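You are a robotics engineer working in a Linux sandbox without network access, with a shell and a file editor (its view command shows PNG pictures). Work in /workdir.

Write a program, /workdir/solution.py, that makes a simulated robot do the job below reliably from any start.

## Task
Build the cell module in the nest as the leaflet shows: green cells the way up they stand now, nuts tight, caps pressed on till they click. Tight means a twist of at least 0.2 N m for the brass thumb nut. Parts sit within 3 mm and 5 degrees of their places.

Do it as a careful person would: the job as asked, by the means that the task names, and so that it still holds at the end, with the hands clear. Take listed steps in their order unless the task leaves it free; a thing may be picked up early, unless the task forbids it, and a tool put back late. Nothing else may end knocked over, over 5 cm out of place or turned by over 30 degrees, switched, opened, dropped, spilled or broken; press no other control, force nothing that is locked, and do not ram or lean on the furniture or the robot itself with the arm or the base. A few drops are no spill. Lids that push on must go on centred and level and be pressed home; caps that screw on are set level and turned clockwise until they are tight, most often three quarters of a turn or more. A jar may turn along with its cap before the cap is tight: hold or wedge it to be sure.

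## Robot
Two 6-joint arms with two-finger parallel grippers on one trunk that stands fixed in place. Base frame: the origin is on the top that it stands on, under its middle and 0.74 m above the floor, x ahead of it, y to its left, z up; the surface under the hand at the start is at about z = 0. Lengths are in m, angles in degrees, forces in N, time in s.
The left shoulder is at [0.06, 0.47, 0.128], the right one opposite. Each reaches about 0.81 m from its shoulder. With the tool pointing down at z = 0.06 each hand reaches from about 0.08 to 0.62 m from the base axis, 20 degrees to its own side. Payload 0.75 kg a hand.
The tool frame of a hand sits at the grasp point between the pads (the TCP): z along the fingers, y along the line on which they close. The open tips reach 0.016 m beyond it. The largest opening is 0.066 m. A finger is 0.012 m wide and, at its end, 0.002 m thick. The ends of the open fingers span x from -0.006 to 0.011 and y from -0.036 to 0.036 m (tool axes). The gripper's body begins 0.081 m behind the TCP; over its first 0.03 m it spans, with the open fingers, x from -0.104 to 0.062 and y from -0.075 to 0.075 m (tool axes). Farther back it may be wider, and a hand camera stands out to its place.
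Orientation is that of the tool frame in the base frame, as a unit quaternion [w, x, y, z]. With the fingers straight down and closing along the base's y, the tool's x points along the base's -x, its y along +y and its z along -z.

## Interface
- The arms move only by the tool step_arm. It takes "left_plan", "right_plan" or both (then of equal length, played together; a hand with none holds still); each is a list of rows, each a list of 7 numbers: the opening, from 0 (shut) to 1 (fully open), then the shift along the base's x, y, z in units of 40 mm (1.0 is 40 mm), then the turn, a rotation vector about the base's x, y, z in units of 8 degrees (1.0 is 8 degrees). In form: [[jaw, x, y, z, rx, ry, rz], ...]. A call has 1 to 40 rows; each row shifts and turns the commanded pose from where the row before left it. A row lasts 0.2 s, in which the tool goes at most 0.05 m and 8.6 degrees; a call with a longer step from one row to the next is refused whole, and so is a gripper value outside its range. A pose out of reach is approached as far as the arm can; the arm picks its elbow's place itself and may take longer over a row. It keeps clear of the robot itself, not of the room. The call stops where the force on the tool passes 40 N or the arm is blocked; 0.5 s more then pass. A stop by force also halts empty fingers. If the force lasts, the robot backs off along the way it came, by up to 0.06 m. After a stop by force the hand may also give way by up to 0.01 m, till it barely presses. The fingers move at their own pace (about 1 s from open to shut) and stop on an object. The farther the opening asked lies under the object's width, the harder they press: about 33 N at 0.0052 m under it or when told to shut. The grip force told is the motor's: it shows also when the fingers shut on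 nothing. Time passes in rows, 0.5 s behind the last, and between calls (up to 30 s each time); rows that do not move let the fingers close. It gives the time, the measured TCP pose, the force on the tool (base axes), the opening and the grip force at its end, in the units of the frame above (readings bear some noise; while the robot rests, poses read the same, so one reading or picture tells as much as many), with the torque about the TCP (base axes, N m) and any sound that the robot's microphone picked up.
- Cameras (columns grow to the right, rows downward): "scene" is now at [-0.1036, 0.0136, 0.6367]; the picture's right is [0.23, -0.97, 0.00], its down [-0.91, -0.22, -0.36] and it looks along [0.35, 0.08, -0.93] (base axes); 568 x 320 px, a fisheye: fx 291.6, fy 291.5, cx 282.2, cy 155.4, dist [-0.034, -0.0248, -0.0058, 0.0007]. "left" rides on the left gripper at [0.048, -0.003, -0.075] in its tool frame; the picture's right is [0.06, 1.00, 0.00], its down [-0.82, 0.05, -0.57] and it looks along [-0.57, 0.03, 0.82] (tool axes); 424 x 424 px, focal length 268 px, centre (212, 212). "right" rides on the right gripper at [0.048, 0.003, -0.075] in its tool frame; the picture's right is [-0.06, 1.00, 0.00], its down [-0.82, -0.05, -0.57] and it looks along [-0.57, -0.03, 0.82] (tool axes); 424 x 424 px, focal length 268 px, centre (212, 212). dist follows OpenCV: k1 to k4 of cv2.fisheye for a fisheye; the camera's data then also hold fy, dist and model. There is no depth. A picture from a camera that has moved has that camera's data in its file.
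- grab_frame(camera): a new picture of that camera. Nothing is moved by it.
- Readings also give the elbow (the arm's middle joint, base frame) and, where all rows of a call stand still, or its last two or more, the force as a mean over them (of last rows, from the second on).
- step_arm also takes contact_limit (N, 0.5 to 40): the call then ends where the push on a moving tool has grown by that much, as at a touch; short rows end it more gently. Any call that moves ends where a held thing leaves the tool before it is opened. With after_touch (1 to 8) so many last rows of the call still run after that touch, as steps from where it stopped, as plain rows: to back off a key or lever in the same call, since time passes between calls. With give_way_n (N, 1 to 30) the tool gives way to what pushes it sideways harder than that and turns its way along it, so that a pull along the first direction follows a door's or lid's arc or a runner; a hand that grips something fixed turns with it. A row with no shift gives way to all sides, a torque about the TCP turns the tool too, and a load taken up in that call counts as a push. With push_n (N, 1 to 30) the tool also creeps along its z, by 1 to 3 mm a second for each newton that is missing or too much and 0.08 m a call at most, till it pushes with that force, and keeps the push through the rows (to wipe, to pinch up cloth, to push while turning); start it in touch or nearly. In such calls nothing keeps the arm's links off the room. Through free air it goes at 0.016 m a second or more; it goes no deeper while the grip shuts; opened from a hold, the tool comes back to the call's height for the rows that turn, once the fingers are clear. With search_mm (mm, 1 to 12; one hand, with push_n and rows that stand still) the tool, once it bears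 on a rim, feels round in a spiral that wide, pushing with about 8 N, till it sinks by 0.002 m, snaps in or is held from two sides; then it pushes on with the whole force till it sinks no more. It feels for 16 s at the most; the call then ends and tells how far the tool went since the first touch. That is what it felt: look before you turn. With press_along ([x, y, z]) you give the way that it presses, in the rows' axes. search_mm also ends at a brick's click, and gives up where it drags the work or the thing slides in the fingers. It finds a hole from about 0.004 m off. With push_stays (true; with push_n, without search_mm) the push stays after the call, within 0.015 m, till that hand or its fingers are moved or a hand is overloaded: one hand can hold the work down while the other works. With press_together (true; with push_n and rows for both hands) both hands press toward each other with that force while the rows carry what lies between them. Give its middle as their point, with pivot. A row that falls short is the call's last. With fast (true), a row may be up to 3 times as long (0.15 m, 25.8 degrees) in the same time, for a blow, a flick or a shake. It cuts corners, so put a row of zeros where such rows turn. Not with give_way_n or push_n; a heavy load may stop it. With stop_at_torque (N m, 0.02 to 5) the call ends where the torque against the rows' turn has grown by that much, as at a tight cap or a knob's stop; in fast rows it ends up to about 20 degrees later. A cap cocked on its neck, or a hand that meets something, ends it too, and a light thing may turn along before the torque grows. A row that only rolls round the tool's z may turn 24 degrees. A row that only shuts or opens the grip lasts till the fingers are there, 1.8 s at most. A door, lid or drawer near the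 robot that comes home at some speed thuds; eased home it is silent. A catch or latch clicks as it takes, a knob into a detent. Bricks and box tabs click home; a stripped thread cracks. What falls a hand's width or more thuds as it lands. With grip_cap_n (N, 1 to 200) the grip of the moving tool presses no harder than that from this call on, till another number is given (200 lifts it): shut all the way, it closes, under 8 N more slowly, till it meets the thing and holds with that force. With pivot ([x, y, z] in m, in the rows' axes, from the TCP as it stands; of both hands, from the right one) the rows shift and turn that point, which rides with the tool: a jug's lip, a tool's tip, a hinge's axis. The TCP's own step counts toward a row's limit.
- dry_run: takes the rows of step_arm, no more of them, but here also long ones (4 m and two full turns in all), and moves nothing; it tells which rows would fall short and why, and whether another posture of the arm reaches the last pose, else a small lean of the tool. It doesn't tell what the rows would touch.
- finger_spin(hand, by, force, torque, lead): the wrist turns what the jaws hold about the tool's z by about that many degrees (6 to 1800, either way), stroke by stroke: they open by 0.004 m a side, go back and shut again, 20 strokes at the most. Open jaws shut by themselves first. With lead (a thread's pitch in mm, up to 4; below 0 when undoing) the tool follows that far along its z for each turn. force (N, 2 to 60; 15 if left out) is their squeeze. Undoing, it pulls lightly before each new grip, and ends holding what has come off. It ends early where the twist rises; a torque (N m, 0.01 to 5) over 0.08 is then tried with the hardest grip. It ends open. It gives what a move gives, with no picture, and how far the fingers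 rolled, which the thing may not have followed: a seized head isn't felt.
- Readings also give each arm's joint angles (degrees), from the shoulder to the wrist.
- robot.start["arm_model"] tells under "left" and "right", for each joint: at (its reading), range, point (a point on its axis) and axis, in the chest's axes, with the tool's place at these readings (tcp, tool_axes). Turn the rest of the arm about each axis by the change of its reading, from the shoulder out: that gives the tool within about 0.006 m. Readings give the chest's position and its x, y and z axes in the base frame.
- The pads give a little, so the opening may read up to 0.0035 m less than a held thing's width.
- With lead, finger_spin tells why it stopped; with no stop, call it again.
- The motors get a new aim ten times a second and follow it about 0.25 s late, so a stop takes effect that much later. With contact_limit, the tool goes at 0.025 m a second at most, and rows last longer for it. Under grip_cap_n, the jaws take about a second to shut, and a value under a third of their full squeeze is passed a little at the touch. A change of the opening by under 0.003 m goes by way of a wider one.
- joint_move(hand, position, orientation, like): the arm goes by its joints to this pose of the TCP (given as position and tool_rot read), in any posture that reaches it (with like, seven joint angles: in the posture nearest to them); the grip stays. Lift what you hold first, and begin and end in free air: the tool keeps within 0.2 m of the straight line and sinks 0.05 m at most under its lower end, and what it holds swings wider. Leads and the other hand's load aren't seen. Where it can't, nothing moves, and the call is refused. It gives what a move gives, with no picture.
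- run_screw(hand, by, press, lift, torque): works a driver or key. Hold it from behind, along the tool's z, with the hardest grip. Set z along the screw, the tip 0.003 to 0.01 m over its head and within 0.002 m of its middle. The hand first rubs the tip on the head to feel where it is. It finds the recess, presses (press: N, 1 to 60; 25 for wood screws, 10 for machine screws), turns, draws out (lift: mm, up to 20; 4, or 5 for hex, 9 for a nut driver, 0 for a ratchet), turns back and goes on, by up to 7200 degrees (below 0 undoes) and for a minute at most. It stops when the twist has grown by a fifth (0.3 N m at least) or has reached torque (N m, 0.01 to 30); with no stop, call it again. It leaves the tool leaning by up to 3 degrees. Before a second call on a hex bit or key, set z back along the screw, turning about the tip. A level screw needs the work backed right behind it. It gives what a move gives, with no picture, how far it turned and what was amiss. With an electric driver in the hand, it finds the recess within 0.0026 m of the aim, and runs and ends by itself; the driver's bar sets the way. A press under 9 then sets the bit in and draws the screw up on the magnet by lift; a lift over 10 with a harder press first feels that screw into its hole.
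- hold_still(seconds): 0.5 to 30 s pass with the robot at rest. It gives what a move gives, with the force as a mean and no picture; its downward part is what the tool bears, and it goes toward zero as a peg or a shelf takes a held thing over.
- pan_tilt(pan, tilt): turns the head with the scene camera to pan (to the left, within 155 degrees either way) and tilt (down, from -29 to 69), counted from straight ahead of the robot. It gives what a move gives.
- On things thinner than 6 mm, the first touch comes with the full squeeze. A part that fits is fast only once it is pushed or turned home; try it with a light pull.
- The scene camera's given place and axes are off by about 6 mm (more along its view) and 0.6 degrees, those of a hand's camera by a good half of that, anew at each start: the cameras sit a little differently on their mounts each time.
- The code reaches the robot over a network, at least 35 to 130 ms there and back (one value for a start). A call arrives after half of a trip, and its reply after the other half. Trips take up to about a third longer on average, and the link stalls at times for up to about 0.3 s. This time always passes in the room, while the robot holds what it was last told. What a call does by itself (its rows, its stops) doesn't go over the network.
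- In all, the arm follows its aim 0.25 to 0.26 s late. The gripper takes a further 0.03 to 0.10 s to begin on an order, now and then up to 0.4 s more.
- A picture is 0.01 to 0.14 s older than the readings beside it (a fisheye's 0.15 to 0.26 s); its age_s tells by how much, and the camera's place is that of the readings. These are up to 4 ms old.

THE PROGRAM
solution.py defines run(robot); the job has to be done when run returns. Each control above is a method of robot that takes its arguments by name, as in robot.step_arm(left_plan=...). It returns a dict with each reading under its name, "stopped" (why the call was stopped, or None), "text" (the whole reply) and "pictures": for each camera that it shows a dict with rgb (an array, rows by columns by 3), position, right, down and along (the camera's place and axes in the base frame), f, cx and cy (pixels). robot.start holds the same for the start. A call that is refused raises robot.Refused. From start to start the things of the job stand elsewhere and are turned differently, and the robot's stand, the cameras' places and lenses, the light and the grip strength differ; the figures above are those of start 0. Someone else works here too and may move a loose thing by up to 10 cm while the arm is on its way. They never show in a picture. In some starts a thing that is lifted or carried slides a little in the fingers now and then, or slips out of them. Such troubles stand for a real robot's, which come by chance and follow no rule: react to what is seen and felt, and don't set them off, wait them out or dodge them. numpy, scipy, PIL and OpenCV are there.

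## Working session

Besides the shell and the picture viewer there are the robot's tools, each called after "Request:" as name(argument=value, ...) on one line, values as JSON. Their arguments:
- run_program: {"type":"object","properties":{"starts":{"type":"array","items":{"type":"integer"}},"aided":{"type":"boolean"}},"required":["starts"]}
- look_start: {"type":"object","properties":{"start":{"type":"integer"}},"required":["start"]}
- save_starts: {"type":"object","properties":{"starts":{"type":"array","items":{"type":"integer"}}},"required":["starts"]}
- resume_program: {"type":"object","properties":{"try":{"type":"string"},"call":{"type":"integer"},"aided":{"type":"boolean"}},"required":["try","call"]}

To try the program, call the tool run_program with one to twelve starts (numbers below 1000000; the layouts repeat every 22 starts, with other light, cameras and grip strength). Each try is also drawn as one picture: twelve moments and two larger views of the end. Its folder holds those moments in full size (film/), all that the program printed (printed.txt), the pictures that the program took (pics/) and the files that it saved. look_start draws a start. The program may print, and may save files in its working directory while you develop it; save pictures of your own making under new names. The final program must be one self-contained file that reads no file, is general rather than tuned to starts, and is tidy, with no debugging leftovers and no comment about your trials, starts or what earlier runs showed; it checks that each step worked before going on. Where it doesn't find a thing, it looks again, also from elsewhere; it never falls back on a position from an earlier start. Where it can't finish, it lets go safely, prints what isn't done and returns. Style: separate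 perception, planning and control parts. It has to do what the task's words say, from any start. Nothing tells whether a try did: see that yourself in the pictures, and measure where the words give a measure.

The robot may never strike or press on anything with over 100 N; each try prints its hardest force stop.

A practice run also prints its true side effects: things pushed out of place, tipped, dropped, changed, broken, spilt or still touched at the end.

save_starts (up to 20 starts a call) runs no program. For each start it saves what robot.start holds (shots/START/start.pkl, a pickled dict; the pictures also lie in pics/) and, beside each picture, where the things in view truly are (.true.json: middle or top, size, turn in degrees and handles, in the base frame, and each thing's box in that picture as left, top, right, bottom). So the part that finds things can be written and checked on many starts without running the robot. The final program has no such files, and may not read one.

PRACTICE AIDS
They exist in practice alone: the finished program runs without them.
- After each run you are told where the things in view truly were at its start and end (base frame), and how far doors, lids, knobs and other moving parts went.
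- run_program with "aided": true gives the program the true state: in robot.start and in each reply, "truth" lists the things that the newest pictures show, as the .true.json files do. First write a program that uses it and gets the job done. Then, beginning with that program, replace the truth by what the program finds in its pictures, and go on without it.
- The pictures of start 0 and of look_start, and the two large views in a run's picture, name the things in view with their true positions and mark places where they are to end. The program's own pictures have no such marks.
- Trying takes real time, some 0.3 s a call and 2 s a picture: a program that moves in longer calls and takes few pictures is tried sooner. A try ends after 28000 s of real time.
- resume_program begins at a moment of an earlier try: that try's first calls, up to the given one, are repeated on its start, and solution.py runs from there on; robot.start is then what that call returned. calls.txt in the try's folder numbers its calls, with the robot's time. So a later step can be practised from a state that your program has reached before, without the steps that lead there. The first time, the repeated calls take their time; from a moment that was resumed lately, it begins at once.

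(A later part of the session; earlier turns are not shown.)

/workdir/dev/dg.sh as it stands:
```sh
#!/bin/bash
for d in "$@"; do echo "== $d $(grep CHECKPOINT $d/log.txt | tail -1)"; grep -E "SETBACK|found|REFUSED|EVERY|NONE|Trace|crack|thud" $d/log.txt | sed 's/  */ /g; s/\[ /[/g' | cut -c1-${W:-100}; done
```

Request:
run_program(starts=[64,65,67,68,69,72,74,75,76,77,78,79])

```text
start 64: the program ran to its end; ended at 1075 s after 662 calls; force stops 0; side effects: none; picture: runs/039_start64/film.png
truly, at the start (base frame, m): black cell carrier middle [0.235, -0.275, 0.042], turned -57.0 degrees; green battery cell middle [0.493, 0.238, 0.033], turned -34.0 degrees; green battery cell middle [0.452, 0.35, 0.033], turned -97.0 degrees; green battery cell middle [0.214, 0.228, 0.033], turned 85.0 degrees; green battery cell middle [0.38, 0.496, 0.033], turned -86.0 degrees; green battery cell middle [0.461, 0.386, 0.033], turned 85.0 degrees; green battery cell middle [0.106, 0.322, 0.033], turned 167.0 degrees; green battery cell middle [0.439, 0.221, 0.033], turned 0.0 degrees; green battery cell middle [0.487, 0.292, 0.033], turned 162.0 degrees; green battery cell middle [0.166, 0.306, 0.033], turned -55.0 degrees; green battery cell middle [0.22, 0.31, 0.033], turned 53.0 degrees; green battery cell middle [0.213, 0.165, 0.033], turned -85.0 degrees; green battery cell middle [0.502, 0.171, 0.033], turned 13.0 degrees; black top plate middle [0.414, -0.342, 0.009], turned 120.0 degrees; aluminium busbar middle [0.389, -0.212, 0.011], turned -134.0 degrees; copper busbar middle [0.459, 0.014, 0.016], turned 19.0 degrees
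truly, at the end (base frame, m): black cell carrier middle [0.275, 0.049, 0.054], turned -90.0 degrees; green battery cell middle [0.287, 0.055, 0.049], turned -82.0 degrees; green battery cell middle [0.262, 0.066, 0.049], turned -140.0 degrees; green battery cell middle [0.262, 0.044, 0.049], turned 55.0 degrees; green battery cell middle [0.287, 0.099, 0.049], turned -142.0 degrees; green battery cell middle [0.263, 0.088, 0.049], turned 40.0 degrees; green battery cell middle [0.262, 0.022, 0.049], turned 168.0 degrees; green battery cell middle [0.287, 0.033, 0.049], turned -29.0 degrees; green battery cell middle [0.287, 0.077, 0.049], turned 129.0 degrees; green battery cell middle [0.286, -0.011, 0.049], turned -66.0 degrees; green battery cell middle [0.263, 0.11, 0.049], turned -64.0 degrees; green battery cell middle [0.286, 0.011, 0.049], turned -68.0 degrees; green battery cell middle [0.262, 0.0, 0.049], turned -14.0 degrees; black top plate middle [0.275, 0.049, 0.08], turned 90.0 degrees; aluminium busbar middle [0.275, 0.001, 0.092], turned -90.0 degrees; copper busbar middle [0.274, 0.098, 0.092], turned 90.0 degrees
The module is built.

start 65: the program ran to its end; ended at 1104 s after 570 calls; force stops 0; side effects: none; picture: runs/039_start65/film.png
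truly, at the start (base frame, m): black cell carrier middle [0.225, -0.356, 0.042], turned 99.0 degrees; green battery cell middle [0.386, 0.15, 0.033], turned -95.0 degrees; green battery cell middle [0.287, 0.403, 0.033], turned -106.0 degrees; green battery cell middle [0.185, 0.061, 0.033], turned 33.0 degrees; green battery cell middle [0.098, 0.024, 0.033], turned -76.0 degrees; green battery cell middle [0.221, 0.158, 0.033], turned -117.0 degrees; green battery cell middle [0.226, 0.277, 0.033], turned -16.0 degrees; green battery cell middle [0.212, 0.447, 0.033], turned 150.0 degrees; green battery cell middle [0.466, 0.153, 0.033], turned 73.0 degrees; green battery cell middle [0.488, 0.319, 0.033], turned 179.0 degrees; green battery cell middle [0.143, 0.216, 0.033], turned -120.0 degrees; green battery cell middle [0.383, 0.41, 0.033], turned -147.0 degrees; green battery cell middle [0.223, 0.371, 0.033], turned -178.0 degrees; black top plate middle [0.461, -0.3, 0.009], turned 102.0 degrees; aluminium busbar middle [0.371, -0.217, 0.016], turned -175.0 degrees; copper busbar middle [0.201, -0.057, 0.011], turned -90.0 degrees
truly, at the end (base frame, m): black cell carrier middle [0.275, 0.0, 0.054], turned 90.0 degrees; green battery cell middle [0.262, -0.006, 0.049], turned -120.0 degrees; green battery cell middle [0.262, 0.06, 0.049], turned 97.0 degrees; green battery cell middle [0.287, -0.038, 0.049], turned 13.0 degrees; green battery cell middle [0.287, -0.017, 0.049], turned -129.0 degrees; green battery cell middle [0.263, -0.049, 0.049], turned -135.0 degrees; green battery cell middle [0.262, 0.038, 0.049], turned 108.0 degrees; green battery cell middle [0.262, -0.027, 0.049], turned 114.0 degrees; green battery cell middle [0.262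, 0.017, 0.049], turned -119.0 degrees; green battery cell middle [0.287, -0.06, 0.049], turned 132.0 degrees; black top plate middle [0.275, -0.001, 0.08], turned 90.0 degrees; aluminium busbar middle [0.364, -0.219, 0.011], turned -176.0 degrees; copper busbar middle [0.195, -0.061, 0.008], turned -63.0 degrees; brass thumb nut middle [0.344, -0.122, 0.014], turned 64.0 degrees; red terminal cap middle [0.165, -0.152, 0.009], turned 75.0 degrees; brass thumb nut middle [0.149, -0.214, 0.008], turned -121.0 degrees
Not fitted: copper bar, aluminium bar, nut, nut, black cap, red cap. Last trouble: there is no way to grip the copper bar.

start 67: the program ran to its end; ended at 1057 s after 704 calls; force stops 0; side effects: none; picture: runs/039_start67/film.png
truly, at the start (base frame, m): black cell carrier middle [0.143, -0.121, 0.042], turned 132.0 degrees; green battery cell middle [0.201, 0.065, 0.033], turned -136.0 degrees; green battery cell middle [0.453, 0.21, 0.033], turned 90.0 degrees; green battery cell middle [0.435, 0.281, 0.033], turned 5.0 degrees; green battery cell middle [0.49, 0.178, 0.033], turned -32.0 degrees; green battery cell middle [0.157, 0.144, 0.033], turned 141.0 degrees; green battery cell middle [0.548, 0.219, 0.033], turned -25.0 degrees; green battery cell middle [0.16, 0.053, 0.033], turned -56.0 degrees; green battery cell middle [0.235, 0.168, 0.033], turned 67.0 degrees; green battery cell middle [0.369, 0.143, 0.033], turned 157.0 degrees; green battery cell middle [0.335, 0.404, 0.033], turned 35.0 degrees; green battery cell middle [0.49, 0.221, 0.033], turned -5.0 degrees; green battery cell middle [0.3, 0.36, 0.033], turned -81.0 degrees; black top plate middle [0.342, -0.382, 0.009], turned -52.0 degrees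; aluminium busbar middle [0.34, -0.157, 0.017], turned -71.0 degrees; copper busbar middle [0.431, 0.031, 0.025], turned -90.0 degrees
truly, at the end (base frame, m): black cell carrier middle [0.275, 0.0, 0.054], turned 90.0 degrees; green battery cell middle [0.287, 0.005, 0.049], turned -123.0 degrees; green battery cell middle [0.263, 0.061, 0.049], turned -48.0 degrees; green battery cell middle [0.287, -0.039, 0.049], turned -26.0 degrees; green battery cell middle [0.263, -0.05, 0.049], turned -66.0 degrees; green battery cell middle [0.287, -0.061, 0.049], turned -66.0 degrees; green battery cell middle [0.287, -0.017, 0.049], turned -58.0 degrees; green battery cell middle [0.263, -0.028, 0.049], turned 52.0 degrees; green battery cell middle [0.263, -0.006, 0.049], turned -16.0 degrees; green battery cell middle [0.287, 0.027, 0.049], turned -110.0 degrees; black top plate middle [0.275, 0.0, 0.08], turned 90.0 degrees; aluminium busbar middle [0.275, -0.049, 0.092], turned -90.0 degrees; copper busbar middle [0.276, 0.049, 0.092], turned 90.0 degrees; brass thumb nut middle [0.275, -0.084, 0.092], turned 38.0 degrees; red terminal cap middle [0.275, -0.036, 0.099], turned 85.0 degrees; brass thumb nut middle [0.276, 0.084, 0.092], turned -165.0 degrees
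The module is built.

start 68: the program ran to its end; ended at 1070 s after 666 calls; force stops 0; side effects: none; picture: runs/039_start68/film.png
truly, at the start (base frame, m): black cell carrier middle [0.275, -0.401, 0.042], turned 96.0 degrees; green battery cell middle [0.288, 0.085, 0.033], turned -84.0 degrees; green battery cell middle [0.535, 0.188, 0.033], turned 128.0 degrees; green battery cell middle [0.189, 0.144, 0.033], turned -55.0 degrees; green battery cell middle [0.14, -0.095, 0.033], turned 16.0 degrees; green battery cell middle [0.288, 0.358, 0.009], turned 15.0 degrees; green battery cell middle [0.218, 0.303, 0.033], turned -111.0 degrees; green battery cell middle [0.496, 0.053, 0.033], turned -126.0 degrees; green battery cell middle [0.16, 0.096, 0.033], turned 77.0 degrees; green battery cell middle [0.508, 0.279, 0.033], turned -10.0 degrees; green battery cell middle [0.433, 0.221, 0.033], turned -161.0 degrees; green battery cell middle [0.488, -0.05, 0.033], turned 71.0 degrees; green battery cell middle [0.248, 0.351, 0.033], turned -94.0 degrees; black top plate middle [0.426, -0.32, 0.009], turned -71.0 degrees; aluminium busbar middle [0.394, -0.255, 0.021], turned -15.0 degrees; copper busbar middle [0.376, -0.134, 0.017], turned 46.0 degrees
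truly, at the end (base frame, m): black cell carrier middle [0.275, -0.05, 0.054], turned 90.0 degrees; green battery cell middle [0.287, 0.0, 0.049], turned -51.0 degrees; green battery cell middle [0.287, -0.022, 0.049], turned -3.0 degrees; green battery cell middle [0.262, -0.011, 0.049], turned -139.0 degrees; green battery cell middle [0.262, 0.011, 0.049], turned -138.0 degrees; green battery cell middle [0.262, -0.055, 0.049], turned -138.0 degrees; black top plate middle [0.274, -0.05, 0.08], turned -90.0 degrees; aluminium busbar middle [0.275, -0.099, 0.092], turned -90.0 degrees; copper busbar middle [0.275, -0.002, 0.092], turned 89.0 degrees; brass thumb nut middle [0.275, 0.034, 0.092], turned -45.0 degrees; red terminal cap middle [0.275, -0.086, 0.099], turned 47.0 degrees; brass thumb nut middle [0.275, -0.134, 0.092], turned 37.0 degrees; black terminal cap middle [0.274, -0.015, 0.099], turned 74.0 degrees; supply tray middle [0.335, 0.205, 0.011], turned -90.0 degrees; clipboard middle [0.585, 0.44, 0.009], turned -87.0 degrees
The module is built.

start 69: the program ran to its end; ended at 1026 s after 659 calls; force stops 0; side effects: none; picture: runs/039_start69/film.png
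truly, at the start (base frame, m): black cell carrier middle [0.312, -0.268, 0.042], turned -87.0 degrees; green battery cell middle [0.143, 0.09, 0.033], turned -117.0 degrees; green battery cell middle [0.456, 0.247, 0.033], turned 112.0 degrees; green battery cell middle [0.113, 0.235, 0.033], turned -32.0 degrees; green battery cell middle [0.161, -0.005, 0.033], turned -54.0 degrees; green battery cell middle [0.152, 0.25, 0.033], turned -168.0 degrees; green battery cell middle [0.21, 0.127, 0.033], turned 86.0 degrees; green battery cell middle [0.335, 0.234, 0.038], turned -37.0 degrees; green battery cell middle [0.433, 0.175, 0.033], turned 6.0 degrees; green battery cell middle [0.185, 0.211, 0.033], turned 96.0 degrees; green battery cell middle [0.365, 0.408, 0.033], turned -129.0 degrees; green battery cell middle [0.225, 0.347, 0.033], turned -153.0 degrees; green battery cell middle [0.488, 0.01, 0.033], turned 96.0 degrees; black top plate middle [0.193, -0.173, 0.009], turned 110.0 degrees; aluminium busbar middle [0.344, 0.095, 0.022], turned 74.0 degrees; copper busbar middle [0.388, -0.1, 0.017], turned 84.0 degrees
truly, at the end (base frame, m): black cell carrier middle [0.275, 0.0, 0.054], turned -90.0 degrees; green battery cell middle [0.287, 0.027, 0.049], turned -106.0 degrees; green battery cell middle [0.287, -0.017, 0.049], turned 80.0 degrees; green battery cell middle [0.287, -0.039, 0.049], turned -18.0 degrees; green battery cell middle [0.287, 0.005, 0.049], turned -34.0 degrees; green battery cell middle [0.263, -0.006, 0.049], turned 87.0 degrees; green battery cell middle [0.262, 0.039, 0.049], turned -82.0 degrees; green battery cell middle [0.263, 0.06, 0.049], turned -118.0 degrees; green battery cell middle [0.263, 0.016,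 0.049], turned 93.0 degrees; green battery cell middle [0.288, 0.049, 0.049], turned -178.0 degrees; green battery cell middle [0.287, -0.061, 0.049], turned 164.0 degrees; black top plate middle [0.275, -0.001, 0.08], turned 90.0 degrees; aluminium busbar middle [0.275, -0.05, 0.092], turned -90.0 degrees; copper busbar middle [0.275, 0.049, 0.092], turned 89.0 degrees; brass thumb nut middle [0.275, -0.084, 0.092], turned 72.0 degrees; red terminal cap middle [0.275, -0.037, 0.099], turned -138.0 degrees
The module is built.

start 72: the program ran to its end; ended at 1012 s after 664 calls; force stops 0; side effects: none; picture: runs/039_start72/film.png
truly, at the start (base frame, m): black cell carrier middle [0.216, -0.25, 0.042], turned 24.0 degrees; green battery cell middle [0.364, 0.425, 0.033], turned 90.0 degrees; green battery cell middle [0.222, 0.184, 0.033], turned 57.0 degrees; green battery cell middle [0.15, 0.247, 0.033], turned -33.0 degrees; green battery cell middle [0.157, -0.064, 0.033], turned -71.0 degrees; green battery cell middle [0.295, 0.139, 0.033], turned 151.0 degrees; green battery cell middle [0.481, 0.148, 0.033], turned -77.0 degrees; green battery cell middle [0.21, 0.038, 0.033], turned 53.0 degrees; green battery cell middle [0.239, 0.374, 0.033], turned 19.0 degrees; green battery cell middle [0.265, 0.426, 0.033], turned -141.0 degrees; green battery cell middle [0.223, 0.322, 0.033], turned -60.0 degrees; green battery cell middle [0.425, 0.158, 0.033], turned -172.0 degrees; green battery cell middle [0.477, -0.08, 0.033], turned 136.0 degrees; black top plate middle [0.414, -0.302, 0.009], turned -115.0 degrees; aluminium busbar middle [0.388, -0.199, 0.016], turned -34.0 degrees; copper busbar middle [0.481,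 0.299, 0.011], turned 45.0 degrees
truly, at the end (base frame, m): black cell carrier middle [0.275, -0.001, 0.054], turned 90.0 degrees; green battery cell middle [0.288, 0.027, 0.049], turned 40.0 degrees; green battery cell middle [0.262, -0.028, 0.049], turned -34.0 degrees; green battery cell middle [0.287, -0.017, 0.049], turned -87.0 degrees; green battery cell middle [0.262, -0.006, 0.049], turned 119.0 degrees; green battery cell middle [0.263, -0.05, 0.049], turned -120.0 degrees; green battery cell middle [0.287, -0.039, 0.049], turned 47.0 degrees; green battery cell middle [0.288, 0.005, 0.049], turned -27.0 degrees; green battery cell middle [0.286, -0.061, 0.049], turned 166.0 degrees; black top plate middle [0.275, 0.0, 0.08], turned -90.0 degrees; aluminium busbar middle [0.274, -0.049, 0.092], turned -90.0 degrees; copper busbar middle [0.275, 0.048, 0.092], turned 90.0 degrees; brass thumb nut middle [0.275, 0.083, 0.092], turned -4.0 degrees; red terminal cap middle [0.274, -0.036, 0.099], turned -163.0 degrees; brass thumb nut middle [0.274, -0.085, 0.092], turned 24.0 degrees; black terminal cap middle [0.275, 0.036, 0.099], turned 129.0 degrees
The module is built.

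start 74: the program ran to its end; ended at 986 s after 619 calls; force stops 0; side effects: none; picture: runs/039_start74/film.png
truly, at the start (base frame, m): black cell carrier middle [0.155, -0.309, 0.042], turned 160.0 degrees; green battery cell middle [0.453, 0.195, 0.033], turned -46.0 degrees; green battery cell middle [0.187, 0.146, 0.033], turned -180.0 degrees; green battery cell middle [0.499, 0.288, 0.033], turned -142.0 degrees; green battery cell middle [0.269, 0.146, 0.033], turned -158.0 degrees; green battery cell middle [0.118, 0.238, 0.033], turned -127.0 degrees; green battery cell middle [0.19, 0.233, 0.033], turned -43.0 degrees; green battery cell middle [0.182, -0.012, 0.033], turned 14.0 degrees; green battery cell middle [0.211, 0.387, 0.033], turned 166.0 degrees; green battery cell middle [0.199, 0.278, 0.033], turned 32.0 degrees; green battery cell middle [0.454, 0.155, 0.033], turned -99.0 degrees; green battery cell middle [0.333, 0.407, 0.033], turned -3.0 degrees; green battery cell middle [0.188, 0.336, 0.033], turned -31.0 degrees; black top plate middle [0.388, -0.364, 0.009], turned -92.0 degrees; aluminium busbar middle [0.283, -0.179, 0.011], turned 115.0 degrees; copper busbar middle [0.41, 0.001, 0.023], turned -174.0 degrees
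truly, at the end (base frame, m): black cell carrier middle [0.275, 0.0, 0.054], turned 90.0 degrees; green battery cell middle [0.263, 0.017, 0.049], turned -73.0 degrees; green battery cell middle [0.262, -0.049, 0.049], turned 106.0 degrees; black top plate middle [0.275, 0.0, 0.08], turned -90.0 degrees; aluminium busbar middle [0.275, -0.049, 0.092], turned -91.0 degrees; copper busbar middle [0.275, 0.049, 0.092], turned 89.0 degrees; brass thumb nut middle [0.275, -0.084, 0.092], turned -46.0 degrees; red terminal cap middle [0.275, -0.036, 0.099], turned 114.0 degrees; brass thumb nut middle [0.276, 0.084, 0.092], turned -125.0 degrees; black terminal cap middle [0.275, 0.036, 0.099], turned -43.0 degrees; supply tray middle [0.335, 0.255, 0.011], turned -90.0 degrees; clipboard middle [0.585, 0.49, 0.009], turned -87.0 degrees
The module is built.

start 75: the program ran to its end; ended at 1230 s after 750 calls; force stops 0; side effects: none; picture: runs/039_start75/film.png
truly, at the start (base frame, m): black cell carrier middle [0.218, -0.28, 0.042], turned -81.0 degrees; green battery cell middle [0.132, 0.276, 0.033], turned -153.0 degrees; green battery cell middle [0.283, 0.134, 0.033], turned -161.0 degrees; green battery cell middle [0.157, 0.136, 0.033], turned -174.0 degrees; green battery cell middle [0.492, 0.055, 0.033], turned 145.0 degrees; green battery cell middle [0.231, 0.256, 0.033], turned 108.0 degrees; green battery cell middle [0.565, 0.281, 0.033], turned -159.0 degrees; green battery cell middle [0.496, 0.263, 0.033], turned -110.0 degrees; green battery cell middle [0.173, 0.35, 0.033], turned -72.0 degrees; green battery cell middle [0.217, 0.298, 0.033], turned -7.0 degrees; green battery cell middle [0.549, 0.151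, 0.033], turned 52.0 degrees; green battery cell middle [0.213, -0.026, 0.033], turned 29.0 degrees; green battery cell middle [0.209, -0.092, 0.033], turned 51.0 degrees; black top plate middle [0.446, -0.345, 0.009], turned 120.0 degrees; aluminium busbar middle [0.432, -0.178, 0.011], turned 9.0 degrees; copper busbar middle [0.458, 0.122, 0.016], turned 6.0 degrees
truly, at the end (base frame, m): black cell carrier middle [0.274, 0.0, 0.054], turned -90.0 degrees; green battery cell middle [0.262, 0.061, 0.049], turned 114.0 degrees; green battery cell middle [0.262, -0.005, 0.049], turned -159.0 degrees; green battery cell middle [0.262, -0.049, 0.049], turned 92.0 degrees; green battery cell middle [0.262, 0.039, 0.049], turned 63.0 degrees; green battery cell middle [0.287, -0.06, 0.049], turned 139.0 degrees; green battery cell middle [0.287, -0.038, 0.049], turned -159.0 degrees; green battery cell middle [0.262, 0.017, 0.049], turned -90.0 degrees; green battery cell middle [0.262, -0.027, 0.049], turned 21.0 degrees; green battery cell middle [0.287, -0.016, 0.049], turned 64.0 degrees; black top plate middle [0.275, 0.0, 0.08], turned -90.0 degrees; aluminium busbar middle [0.274, -0.049, 0.092], turned -90.0 degrees; copper busbar middle [0.275, 0.049, 0.092], turned 90.0 degrees; brass thumb nut middle [0.274, 0.084, 0.092], turned 89.0 degrees; red terminal cap middle [0.274, -0.036, 0.099], turned -24.0 degrees; brass thumb nut middle [0.274, -0.084, 0.092], turned 155.0 degrees
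The module is built.

start 76: the program ran to its end; ended at 1136 s after 726 calls; force stops 0; side effects: none; picture: runs/039_start76/film.png
truly, at the start (base frame, m): black cell carrier middle [0.107, -0.285, 0.042], turned -101.0 degrees; green battery cell middle [0.314, 0.348, 0.009], turned 28.0 degrees; green battery cell middle [0.151, 0.118, 0.033], turned 62.0 degrees; green battery cell middle [0.384, 0.053, 0.033], turned 153.0 degrees; green battery cell middle [0.418, 0.196, 0.033], turned -95.0 degrees; green battery cell middle [0.103, 0.053, 0.033], turned 58.0 degrees; green battery cell middle [0.522, 0.164, 0.033], turned 4.0 degrees; green battery cell middle [0.209, -0.002, 0.033], turned 127.0 degrees; green battery cell middle [0.159, 0.184, 0.033], turned 28.0 degrees; green battery cell middle [0.229, 0.334, 0.033], turned -50.0 degrees; green battery cell middle [0.348, -0.013, 0.033], turned 63.0 degrees; green battery cell middle [0.502, 0.208, 0.033], turned -44.0 degrees; green battery cell middle [0.506, -0.075, 0.033], turned 16.0 degrees; black top plate middle [0.344, -0.339, 0.009], turned -19.0 degrees; aluminium busbar middle [0.291, -0.294, 0.021], turned 131.0 degrees; copper busbar middle [0.403, -0.065, 0.021], turned -26.0 degrees
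truly, at the end (base frame, m): black cell carrier middle [0.275, -0.099, 0.054], turned -90.0 degrees; green battery cell middle [0.262, -0.149, 0.049], turned 25.0 degrees; green battery cell middle [0.287, -0.116, 0.049], turned 66.0 degrees; green battery cell middle [0.287, -0.16, 0.049], turned 170.0 degrees; green battery cell middle [0.263, -0.127, 0.049], turned -11.0 degrees; green battery cell middle [0.288, -0.139, 0.049], turned 49.0 degrees; black top plate middle [0.275, -0.1, 0.08], turned 90.0 degrees; aluminium busbar middle [0.274, -0.149, 0.092], turned -90.0 degrees; copper busbar middle [0.275, -0.051, 0.092], turned 90.0 degrees; brass thumb nut middle [0.275, -0.183, 0.092], turned -99.0 degrees; red terminal cap middle [0.274, -0.136, 0.099], turned 43.0 degrees; brass thumb nut middle [0.276, -0.015, 0.092], turned -164.0 degrees; black terminal cap middle [0.275, -0.064, 0.099], turned -135.0 degrees; supply tray middle [0.335, 0.155, 0.011], turned -90.0 degrees; clipboard middle [0.585, 0.39, 0.009], turned -87.0 degrees
The module is built.

start 77: the program ran to its end; ended at 956 s after 613 calls; force stops 0; side effects: none; picture: runs/039_start77/film.png
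truly, at the start (base frame, m): black cell carrier middle [0.245, -0.31, 0.042], turned -90.0 degrees; green battery cell middle [0.12, 0.157, 0.033], turned 19.0 degrees; green battery cell middle [0.139, -0.035, 0.033], turned -111.0 degrees; green battery cell middle [0.332, 0.392, 0.033], turned -179.0 degrees; green battery cell middle [0.392, 0.113, 0.033], turned 1.0 degrees; green battery cell middle [0.112, 0.207, 0.033], turned 168.0 degrees; green battery cell middle [0.327, 0.334, 0.033], turned 154.0 degrees; green battery cell middle [0.225, 0.404, 0.033], turned 116.0 degrees; green battery cell middle [0.104, 0.288, 0.033], turned -158.0 degrees; green battery cell middle [0.237, 0.089, 0.033], turned -19.0 degrees; green battery cell middle [0.465, 0.12, 0.033], turned -55.0 degrees; green battery cell middle [0.032, 0.087, 0.033], turned 139.0 degrees; green battery cell middle [0.387, 0.184, 0.033], turned 71.0 degrees; black top plate middle [0.39, -0.407, 0.009], turned -57.0 degrees; aluminium busbar middle [0.292, 0.012, 0.011], turned 90.0 degrees; copper busbar middle [0.161, 0.058, 0.02], turned 27.0 degrees
truly, at the end (base frame, m): black cell carrier middle [0.224, -0.051, 0.054], turned -90.0 degrees; green battery cell middle [0.212, 0.01, 0.049], turned -66.0 degrees; green battery cell middle [0.237, -0.001, 0.049], turned -149.0 degrees; green battery cell middle [0.212, -0.034, 0.049], turned 107.0 degrees; green battery cell middle [0.212, -0.012, 0.049], turned 149.0 degrees; green battery cell middle [0.212, -0.056, 0.049], turned 96.0 degrees; green battery cell middle [0.237, -0.023, 0.049], turned 135.0 degrees; black top plate middle [0.225, -0.051, 0.08], turned 90.0 degrees; aluminium busbar middle [0.224, -0.099,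 0.092], turned -90.0 degrees; copper busbar middle [0.224, -0.001, 0.092], turned 90.0 degrees; brass thumb nut middle [0.224, -0.135, 0.092], turned 154.0 degrees; red terminal cap middle [0.224, -0.086, 0.099], turned -35.0 degrees; brass thumb nut middle [0.225, 0.033, 0.092], turned 68.0 degrees; black terminal cap middle [0.224, -0.014, 0.099], turned -128.0 degrees; supply tray middle [0.285, 0.205, 0.011], turned -90.0 degrees; clipboard middle [0.535, 0.44, 0.009], turned -87.0 degrees
The module is built.

start 78: the program ran to its end; ended at 1124 s after 698 calls; force stops 0; side effects: none; picture: runs/039_start78/film.png
truly, at the start (base frame, m): black cell carrier middle [0.156, -0.241, 0.042], turned 179.0 degrees; green battery cell middle [0.102, 0.292, 0.033], turned 56.0 degrees; green battery cell middle [0.121, 0.146, 0.033], turned 141.0 degrees; green battery cell middle [0.529, 0.154, 0.033], turned 79.0 degrees; green battery cell middle [0.516, 0.08, 0.033], turned -17.0 degrees; green battery cell middle [0.514, 0.268, 0.033], turned 137.0 degrees; green battery cell middle [0.348, 0.364, 0.033], turned 35.0 degrees; green battery cell middle [0.39, 0.397, 0.033], turned 155.0 degrees; green battery cell middle [0.154, 0.068, 0.033], turned -6.0 degrees; green battery cell middle [0.531, 0.225, 0.033], turned 72.0 degrees; green battery cell middle [0.294, 0.301, 0.038], turned -99.0 degrees; green battery cell middle [0.503, 0.025, 0.033], turned -34.0 degrees; green battery cell middle [0.17, 0.393, 0.033], turned 123.0 degrees; black top plate middle [0.349, -0.266, 0.009], turned -77.0 degrees; aluminium busbar middle [0.428, 0.051, 0.025], turned 113.0 degrees; copper busbar middle [0.328, -0.159, 0.017], turned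 176.0 degrees
truly, at the end (base frame, m): black cell carrier middle [0.275, 0.0, 0.054], turned -90.0 degrees; green battery cell middle [0.287, 0.005, 0.049], turned 56.0 degrees; green battery cell middle [0.288, 0.049, 0.049], turned 157.0 degrees; green battery cell middle [0.287, -0.061, 0.049], turned 36.0 degrees; green battery cell middle [0.262, -0.006, 0.049], turned -32.0 degrees; green battery cell middle [0.287, -0.039, 0.049], turned 92.0 degrees; green battery cell middle [0.263, 0.038, 0.049], turned -45.0 degrees; green battery cell middle [0.262, 0.016, 0.049], turned 106.0 degrees; green battery cell middle [0.287, 0.027, 0.049], turned -7.0 degrees; green battery cell middle [0.287, -0.017, 0.049], turned 25.0 degrees; green battery cell middle [0.263, 0.061, 0.049], turned 143.0 degrees; green battery cell middle [0.263, -0.028, 0.049], turned -52.0 degrees; green battery cell middle [0.262, -0.05, 0.049], turned -59.0 degrees; black top plate middle [0.275, 0.0, 0.08], turned -90.0 degrees; aluminium busbar middle [0.274, -0.049, 0.092], turned -90.0 degrees; copper busbar middle [0.275, 0.048, 0.092], turned 90.0 degrees
The module is built.

start 79: the program ran to its end; ended at 1287 s after 777 calls; force stops 0; side effects: none; picture: runs/039_start79/film.png
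truly, at the start (base frame, m): black cell carrier middle [0.172, -0.195, 0.042], turned -89.0 degrees; green battery cell middle [0.459, 0.411, 0.033], turned 164.0 degrees; green battery cell middle [0.488, 0.259, 0.033], turned 57.0 degrees; green battery cell middle [0.283, 0.488, 0.033], turned -171.0 degrees; green battery cell middle [0.099, 0.26, 0.033], turned -138.0 degrees; green battery cell middle [0.214, 0.261, 0.033], turned -20.0 degrees; green battery cell middle [0.137, 0.335, 0.033], turned -7.0 degrees; green battery cell middle [0.205, 0.038, 0.033], turned -51.0 degrees; green battery cell middle [0.207, 0.18, 0.033], turned 46.0 degrees; green battery cell middle [0.328, 0.519, 0.033], turned 15.0 degrees; green battery cell middle [0.423, 0.426, 0.033], turned -91.0 degrees; green battery cell middle [0.419, 0.279, 0.033], turned 80.0 degrees; green battery cell middle [0.225, 0.444, 0.033], turned -177.0 degrees; black top plate middle [0.454, -0.264, 0.009], turned 60.0 degrees; aluminium busbar middle [0.271, 0.068, 0.023], turned -80.0 degrees; copper busbar middle [0.465, 0.167, 0.014], turned -108.0 degrees
truly, at the end (base frame, m): black cell carrier middle [0.275, 0.1, 0.054], turned 90.0 degrees; green battery cell middle [0.287, 0.084, 0.049], turned 105.0 degrees; green battery cell middle [0.263, 0.138, 0.049], turned 28.0 degrees; green battery cell middle [0.288, 0.127, 0.049], turned 129.0 degrees; green battery cell middle [0.287, 0.039, 0.049], turned -36.0 degrees; green battery cell middle [0.263, 0.095, 0.049], turned -8.0 degrees; green battery cell middle [0.263, 0.161, 0.049], turned 56.0 degrees; green battery cell middle [0.263, 0.072, 0.049], turned 39.0 degrees; green battery cell middle [0.287, 0.15, 0.049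], turned -60.0 degrees; green battery cell middle [0.288, 0.106, 0.049], turned -152.0 degrees; green battery cell middle [0.263, 0.117, 0.049], turned 81.0 degrees; green battery cell middle [0.287, 0.061, 0.049], turned 122.0 degrees; black top plate middle [0.276, 0.1, 0.08], turned 90.0 degrees; aluminium busbar middle [0.275, 0.051, 0.092], turned -91.0 degrees; copper busbar middle [0.276, 0.149, 0.092], turned 90.0 degrees; brass thumb nut middle [0.275, 0.016, 0.092], turned -51.0 degrees
The module is built.
```

```bash
cd /workdir; bash dev/dg.sh runs/039_start* | uniq -f1 -c | cut -c1-130 | awk '/start65/{n=0;s=1} /start67/{s=0} {if(!s||n++<16)print}'; for n in nut cap bar cell plate; do python dev/s16.py $n 039 | grep n=; done; grep -c snap runs/039*/log.txt | tr '\n' ' ' | sed 's/runs.039_start//g; s/.log.txt//g'; grep -A45 -m1 "CHECKPOINT 14" runs/039_start65/log.txt | sed 's/  */ /g; s/\[ /[/g' | cut -c1-210
```

```text
      1 == runs/039_start64 [662] CHECKPOINT end cpu 133
      1 [85] found nut 0.77 [448.6 173.5 3.2] [2.1 34.2 51.3] tilt 33
      1 [85] found nut 0.74 [335.1 149.9 2.9] [-5.7 23.7 2.3] tilt 24
      1 [346] >> step_arm ('', ['heard: thud', 'stopped in row 17 (right hand): the held thing left the tool
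      1 [346] SETBACK the plate slipped out of the fingers
      1 [357] found plate 0.72 [404.6 -140. -0. ] [0. 0. 10.5] tilt 0
      1 == runs/039_start65 [570] CHECKPOINT end cpu 212
      1 [374] SETBACK the copper bar slipped out of the fingers
      1 [385] found copper bar 0.69 [183.9 -63.6 11.4] [-96.5 58.6 -41.9] tilt 109
      3 [385] PLAN NONE copper bar ['[183.9 -63.6 11.4] [-96.5 58.6 -41.9]']
      1 [401] SETBACK there is no way to grip the copper bar
      1 [411] found copper bar 0.68 [183.9 -63.7 11.4] [-96.4 58.8 -42. ] tilt 109
      2 [411] PLAN NONE copper bar ['[183.9 -63.7 11.4] [-96.4 58.8 -42. ]']
      1 [411] SETBACK there is no way to grip the copper bar
      1 [421] found copper bar 0.75 [183.7 -63.6 11.4] [-96.4 58.7 -42. ] tilt 109
      2 [421] PLAN NONE copper bar ['[183.7 -63.6 11.4] [-96.4 58.7 -42. ]']
      1 [421] SETBACK there is no way to grip the copper bar
      1 [432] found copper bar 0.64 [183.6 -63.8 11.4] [-96.5 58.5 -41.8] tilt 109
      2 [432] PLAN NONE copper bar ['[183.6 -63.8 11.4] [-96.5 58.5 -41.8]']
      1 [432] SETBACK there is no way to grip the copper bar
      1 [442] found copper bar 0.76 [183.9 -63.8 11.4] [-96.6 58.4 -41.7] tilt 109
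      2 [442] PLAN NONE copper bar ['[183.9 -63.8 11.4] [-96.6 58.4 -41.7]']
      1 == runs/039_start67 [704] CHECKPOINT end cpu 134
      1 == runs/039_start68 [666] CHECKPOINT end cpu 137
      1 [85] found cell 0.66 [274.5 393.8 8.9] [57.7 75.9 -57.7] tilt 90
      1 == runs/039_start69 [659] CHECKPOINT end cpu 137
      2 [587] SETBACK the arm fell short
      1 == runs/039_start72 [664] CHECKPOINT end cpu 138
      1 [85] found black cap 0.83 [453.1 13. 8.7] [125.7 3.5 -125.7] tilt 90
      1 == runs/039_start74 [619] CHECKPOINT end cpu 133
      1 [85] found nut 0.67 [374.2 124.2 3.2] [-30.9 16.2 62.8] tilt 33
      1 [85] found copper bar 0.84 [412.5 -0.7 12.6] [-3.8 -38.8 -168. ] tilt 26
      1 == runs/039_start75 [750] CHECKPOINT end cpu 147
      1 [153] SETBACK the cell slipped out of the fingers
      1 [164] found cell 0.92 [171.8 347.6 -0. ] [-0. 0. -0.] tilt 0
      1 [349] SETBACK the cell slipped out of the fingers
      1 [360] found cell 0.84 [490.4 52.3 -0. ] [0. 0. 119.8] tilt 0
      1 [493] SETBACK the nut slipped out of the fingers
      1 [503] found nut 0.45 [375.5 -14. 12.6] [116.9 19.7 -116.9] tilt 90
      1 [508] SETBACK the nut is not where it was
      1 [518] found nut 0.40 [382.1 -22.5 18.6] [125.7 3.4 -125.7] tilt 90
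      1 == runs/039_start76 [726] CHECKPOINT end cpu 193
      1 [85] found cell 0.58 [326. 319.5 8.9] [-90. 53.1 90. ] tilt 90
      1 [85] found cell 0.85 [325.5 318.6 8.9] [-89.8 53.2 89.8] tilt 90
      1 [106] SETBACK the cell is not where it was
      1 [115] found cell 0.79 [276.8 400. 8.9] [-82.2 59.9 82.2] tilt 90
      1 == runs/039_start77 [613] CHECKPOINT end cpu 127
      1 == runs/039_start78 [698] CHECKPOINT end cpu 141
      1 [85] found copper bar 0.82 [328.9 -161.1 7.1] [-5.5 28.7 173.6] tilt 19
      1 [383] SETBACK the fingers missed the copper bar
      1 [392] found copper bar 0.74 [330.5 -151.3 -0. ] [-0. 0. -177.] tilt 0
      1 [547] SETBACK the nut slipped out of the fingers
      1 [557] found nut 0.78 [462.7 -165.1 -0. ] [-0. -0. -1.3] tilt 0
      1 == runs/039_start79 [777] CHECKPOINT end cpu 171
      1 [306] SETBACK the cell does not sit in its seat
      1 [315] found cell 0.60 [256.3 57.2 50.9] [-67.7 70.3 67.7] tilt 90
      1 [317] SETBACK the cell is not where it was
      1 [326] found cell 0.44 [256.7 78.7 50.9] [-67.7 70.3 67.7] tilt 90
03964 16 l l30 mv [0.3 -0.7 2.9] | pre [2. -1.8] end [4.4 -4. 13.2] seen [4.2 -3.6 13.4] sw 2 || pre [-0.5 0.8] end [-0.3 2.4 11.3] seen [-0.1 2.6 11.3] sw 1 n=2
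03967 16 r l23 mv [-0.1 -0.9 -0.2] | pre [-0.4 -0.2] end [0.2 2.1 11.3] seen [-0.1 1.2 11.9] sw 10 || pre [0.9 0.6] end [2.1 3.5 13.2] seen [2.1 2.6 13.4] sw 5 n=4
03968 16 l l0 mv [0.9 -1.1 0.9] | pre [-0.3 -0.3] end [0.5 -2.9 13.5] seen [0.1 -2.6 14.4] sw 2 || pre [-0.5 0.4] end [1.4 0.6 8.8] seen [0.3 0.8 8.6] sw 1 n=2
03968 18 r l30 mv [0.1 0.3 0.9] | pre [0.1 -0.4] end [1.8 3.7 11.1] seen [2. 3.5 11.3] sw 7 || pre [-0.7 -0.8] end [0.1 -1.8 0.6] seen [0.1 -1.1 0.4] sw 0 n=2
03975 19 l l15 mv [0.3 -0.4 -0.4] | pre [1.3 -0.4] end [4.8 -3.4 8.1] seen [2.9 -2.2 8.4] sw -12 || pre [-0.3 0.2] end [-0.5 -0.4 0.2] seen [-0.4 -0.5 1.3] sw 0 n=2
03979 19 r l15 mv [-0.2 0.9 -2.9] | pre [0.4 0.3] end [0.7 2.2 15.3] seen [0.5 2. 16.4] sw -0 || pre [-0.2 -0.8] end [-1. 0.3 -0.2] seen [-0.7 0.6 0.2] sw -0 n=2
03972 15 r l0 mv [0.4 -2.6 1.7] | pre [0. -0.1] end [-0.1 2.8 12.7] seen [0. 8.6 6.6] sw 18 || pre [-0.1 -0.5] end [0.3 1.8 8.4] seen [1.6 -1.5 9. ] sw -12 n=3
03975 12 l l23 mv [3.5 11.1 -0.8] | pre [2.5 -7.1] end [2.5 -7.1 23.8] seen [3.1 -6.5 23.2] sw 0 || pre [1.8 -5. ] end [1.8 -5. 23.6] seen [1.4 -6.2 24.3] sw -1 n=3
03978 12 l l15 mv [0.3 3.4 0.7] | pre [3.4 -2.1] end [3.4 -2.1 26.2] seen [-6.6 3.7 26.6] sw -11 || pre [5.4 -3.2] end [5.4 -3.2 24.4] seen [10.7 -6.6 25.5] sw 5 n=3
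03979 9 l l0 mv [18.6 3.6 15.6] | pre [6.5 -9.3] end [-5.5 -0.1 11.2] seen [-17.7 18.9 16. ] sw 20 || pre [-2. 0.6] end [0.1 -0.8 15.1] seen [-0.8 1.6 15.7] sw 1 n=2
03979 10 l l0 mv [1.2 -0.1 0.3] | pre [2.6 -3.5] end [2.6 -3.5 26.2] seen [1.7 -0. 26.4] sw 3 || pre [-0.7 0.3] end [0.2 0.8 13.8] seen [0.1 0.5 13.5] sw -0 n=2
03979 11 l l0 mv [0.4 -0.1 0.3] | pre [3.8 -2.3] end [3.8 -2.3 26.1] seen [2.5 -0.4 26.9] sw 2 || pre [-0.8 1.4] end [0.2 1. 13.2] seen [-0.1 0.6 13.4] sw -0 n=2
03979 13 r l20 mv [0.6 2.2 -0.6] | pre [1.6 0.6] end [1.6 0.6 24.5] seen [2. 0.1 24.8] sw 2 || pre [0.3 -1. ] end [0.8 -0.6 -0.2] seen [0.4 -0.5 -0.7] sw -0 n=2
64:2 65:0 67:2 68:2 69:2 72:2 74:2 75:2 76:2 77:2 78:2 79:2 [364] CHECKPOINT 14 copper bar t=0 cpu 106
[364] PLAN copper bar left cost 1.23 final [198.1 -55.5 -0. ] [0. 0. -89.2] lean 0 0 grip [-13. -2.5 29. ] [127.3 127.3 0. ] open 24 24
[367] confirm copper bar True 0.62 first 0.62 [-0.11 0.3 0. -0. -0. -0.03]
[372] shut 8.7 [1.8 -3.7 6.5]
[374] >> step_arm stopped in row 14 (left hand): the held thing left the tool; the commanded 
[374] SETBACK the copper bar slipped out of the fingers
[374] FORGET copper bar [237.1 -22.3 112.9] [0.6 0.4 -27.4]
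[374] CHECKPOINT 14 copper bar t=500 cpu 106
[385] found copper bar 0.69 [183.9 -63.6 11.4] [-96.5 58.6 -41.9] tilt 109
[385] PLAN NONE copper bar ['[183.9 -63.6 11.4] [-96.5 58.6 -41.9]']
[385] PLAN nut right cost 0.00 via [147.5 -212.5 0. ] [0. 0. 75.] [138.5 -71.1 0. ] [0. 0. 76.] lean 0 0 grip [0. 0. 20.] [0. 180. 0.] open 40 40
[387] confirm nut True 0.89 first 0.88 [0.37 0.16 -0. 0. -0. -0. ]
[392] shut 25.1 [1.2 -0.9 5.5]
[393] set_down [147.5 -212.5 0. ] [0. 0. 75.]
[395] sight 0.85 moved [-0.14 0.07 -0.57 0.03 -0.11 -0.01] slack [0.12 -0.06 -0.17] off [1.13 1.17 46.59 0.13 -0.07 0.07]
[396] bring [0.75 -0.05 15.77 0.15 -0.06 0.11] [0.2 0.9 5. ]
[397] bring [0.85 1.13 6.35 0.14 0. -0.15] [1.3 0.2 4.2]
[398] bring [0.34 0.42 -0.02 0.16 0.01 -0.14] [1.1 0.8 7.2]
[401] confirm nut True 0.87 first 0.87 [-0.07 0.12 0. 0. -0. -0. ]
[401] CHECKPOINT 14 copper bar t=0 cpu 113
[401] PLAN NONE copper bar ['[183.9 -63.6 11.4] [-96.5 58.6 -41.9]']
[401] PLAN NONE copper bar ['[183.9 -63.6 11.4] [-96.5 58.6 -41.9]']
[401] SETBACK there is no way to grip the copper bar
[401] FORGET copper bar [183.9 -63.6 11.4] [-96.5 58.6 -41.9]
[401] CHECKPOINT 14 copper bar t=0 cpu 113
[411] found copper bar 0.68 [183.9 -63.7 11.4] [-96.4 58.8 -42. ] tilt 109
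[411] PLAN NONE copper bar ['[183.9 -63.7 11.4] [-96.4 58.8 -42. ]']
[411] PLAN NONE copper bar ['[183.9 -63.7 11.4] [-96.4 58.8 -42. ]']
[411] SETBACK there is no way to grip the copper bar
[411] FORGET copper bar [183.9 -63.7 11.4] [-96.4 58.8 -42. ]
[411] CHECKPOINT 14 copper bar t=0 cpu 120
[421] found copper bar 0.75 [183.7 -63.6 11.4] [-96.4 58.7 -42. ] tilt 109
[421] PLAN NONE copper bar ['[183.7 -63.6 11.4] [-96.4 58.7 -42. ]']
[421] PLAN NONE copper bar ['[183.7 -63.6 11.4] [-96.4 58.7 -42. ]']
[421] SETBACK there is no way to grip the copper bar
[421] FORGET copper bar [183.7 -63.6 11.4] [-96.4 58.7 -42. ]
[421] CHECKPOINT 14 copper bar t=0 cpu 128
[432] found copper bar 0.64 [183.6 -63.8 11.4] [-96.5 58.5 -41.8] tilt 109
[432] PLAN NONE copper bar ['[183.6 -63.8 11.4] [-96.5 58.5 -41.8]']
[432] PLAN NONE copper bar ['[183.6 -63.8 11.4] [-96.5 58.5 -41.8]']
[432] SETBACK there is no way to grip the copper bar
[432] FORGET copper bar [183.6 -63.8 11.4] [-96.5 58.5 -41.8]
[432] CHECKPOINT 14 copper bar t=0 cpu 137
[442] found copper bar 0.76 [183.9 -63.8 11.4] [-96.6 58.4 -41.7] tilt 109
[442] PLAN NONE copper bar ['[183.9 -63.8 11.4] [-96.6 58.4 -41.7]']
[442] PLAN NONE copper bar ['[183.9 -63.8 11.4] [-96.6 58.4 -41.7]']
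```

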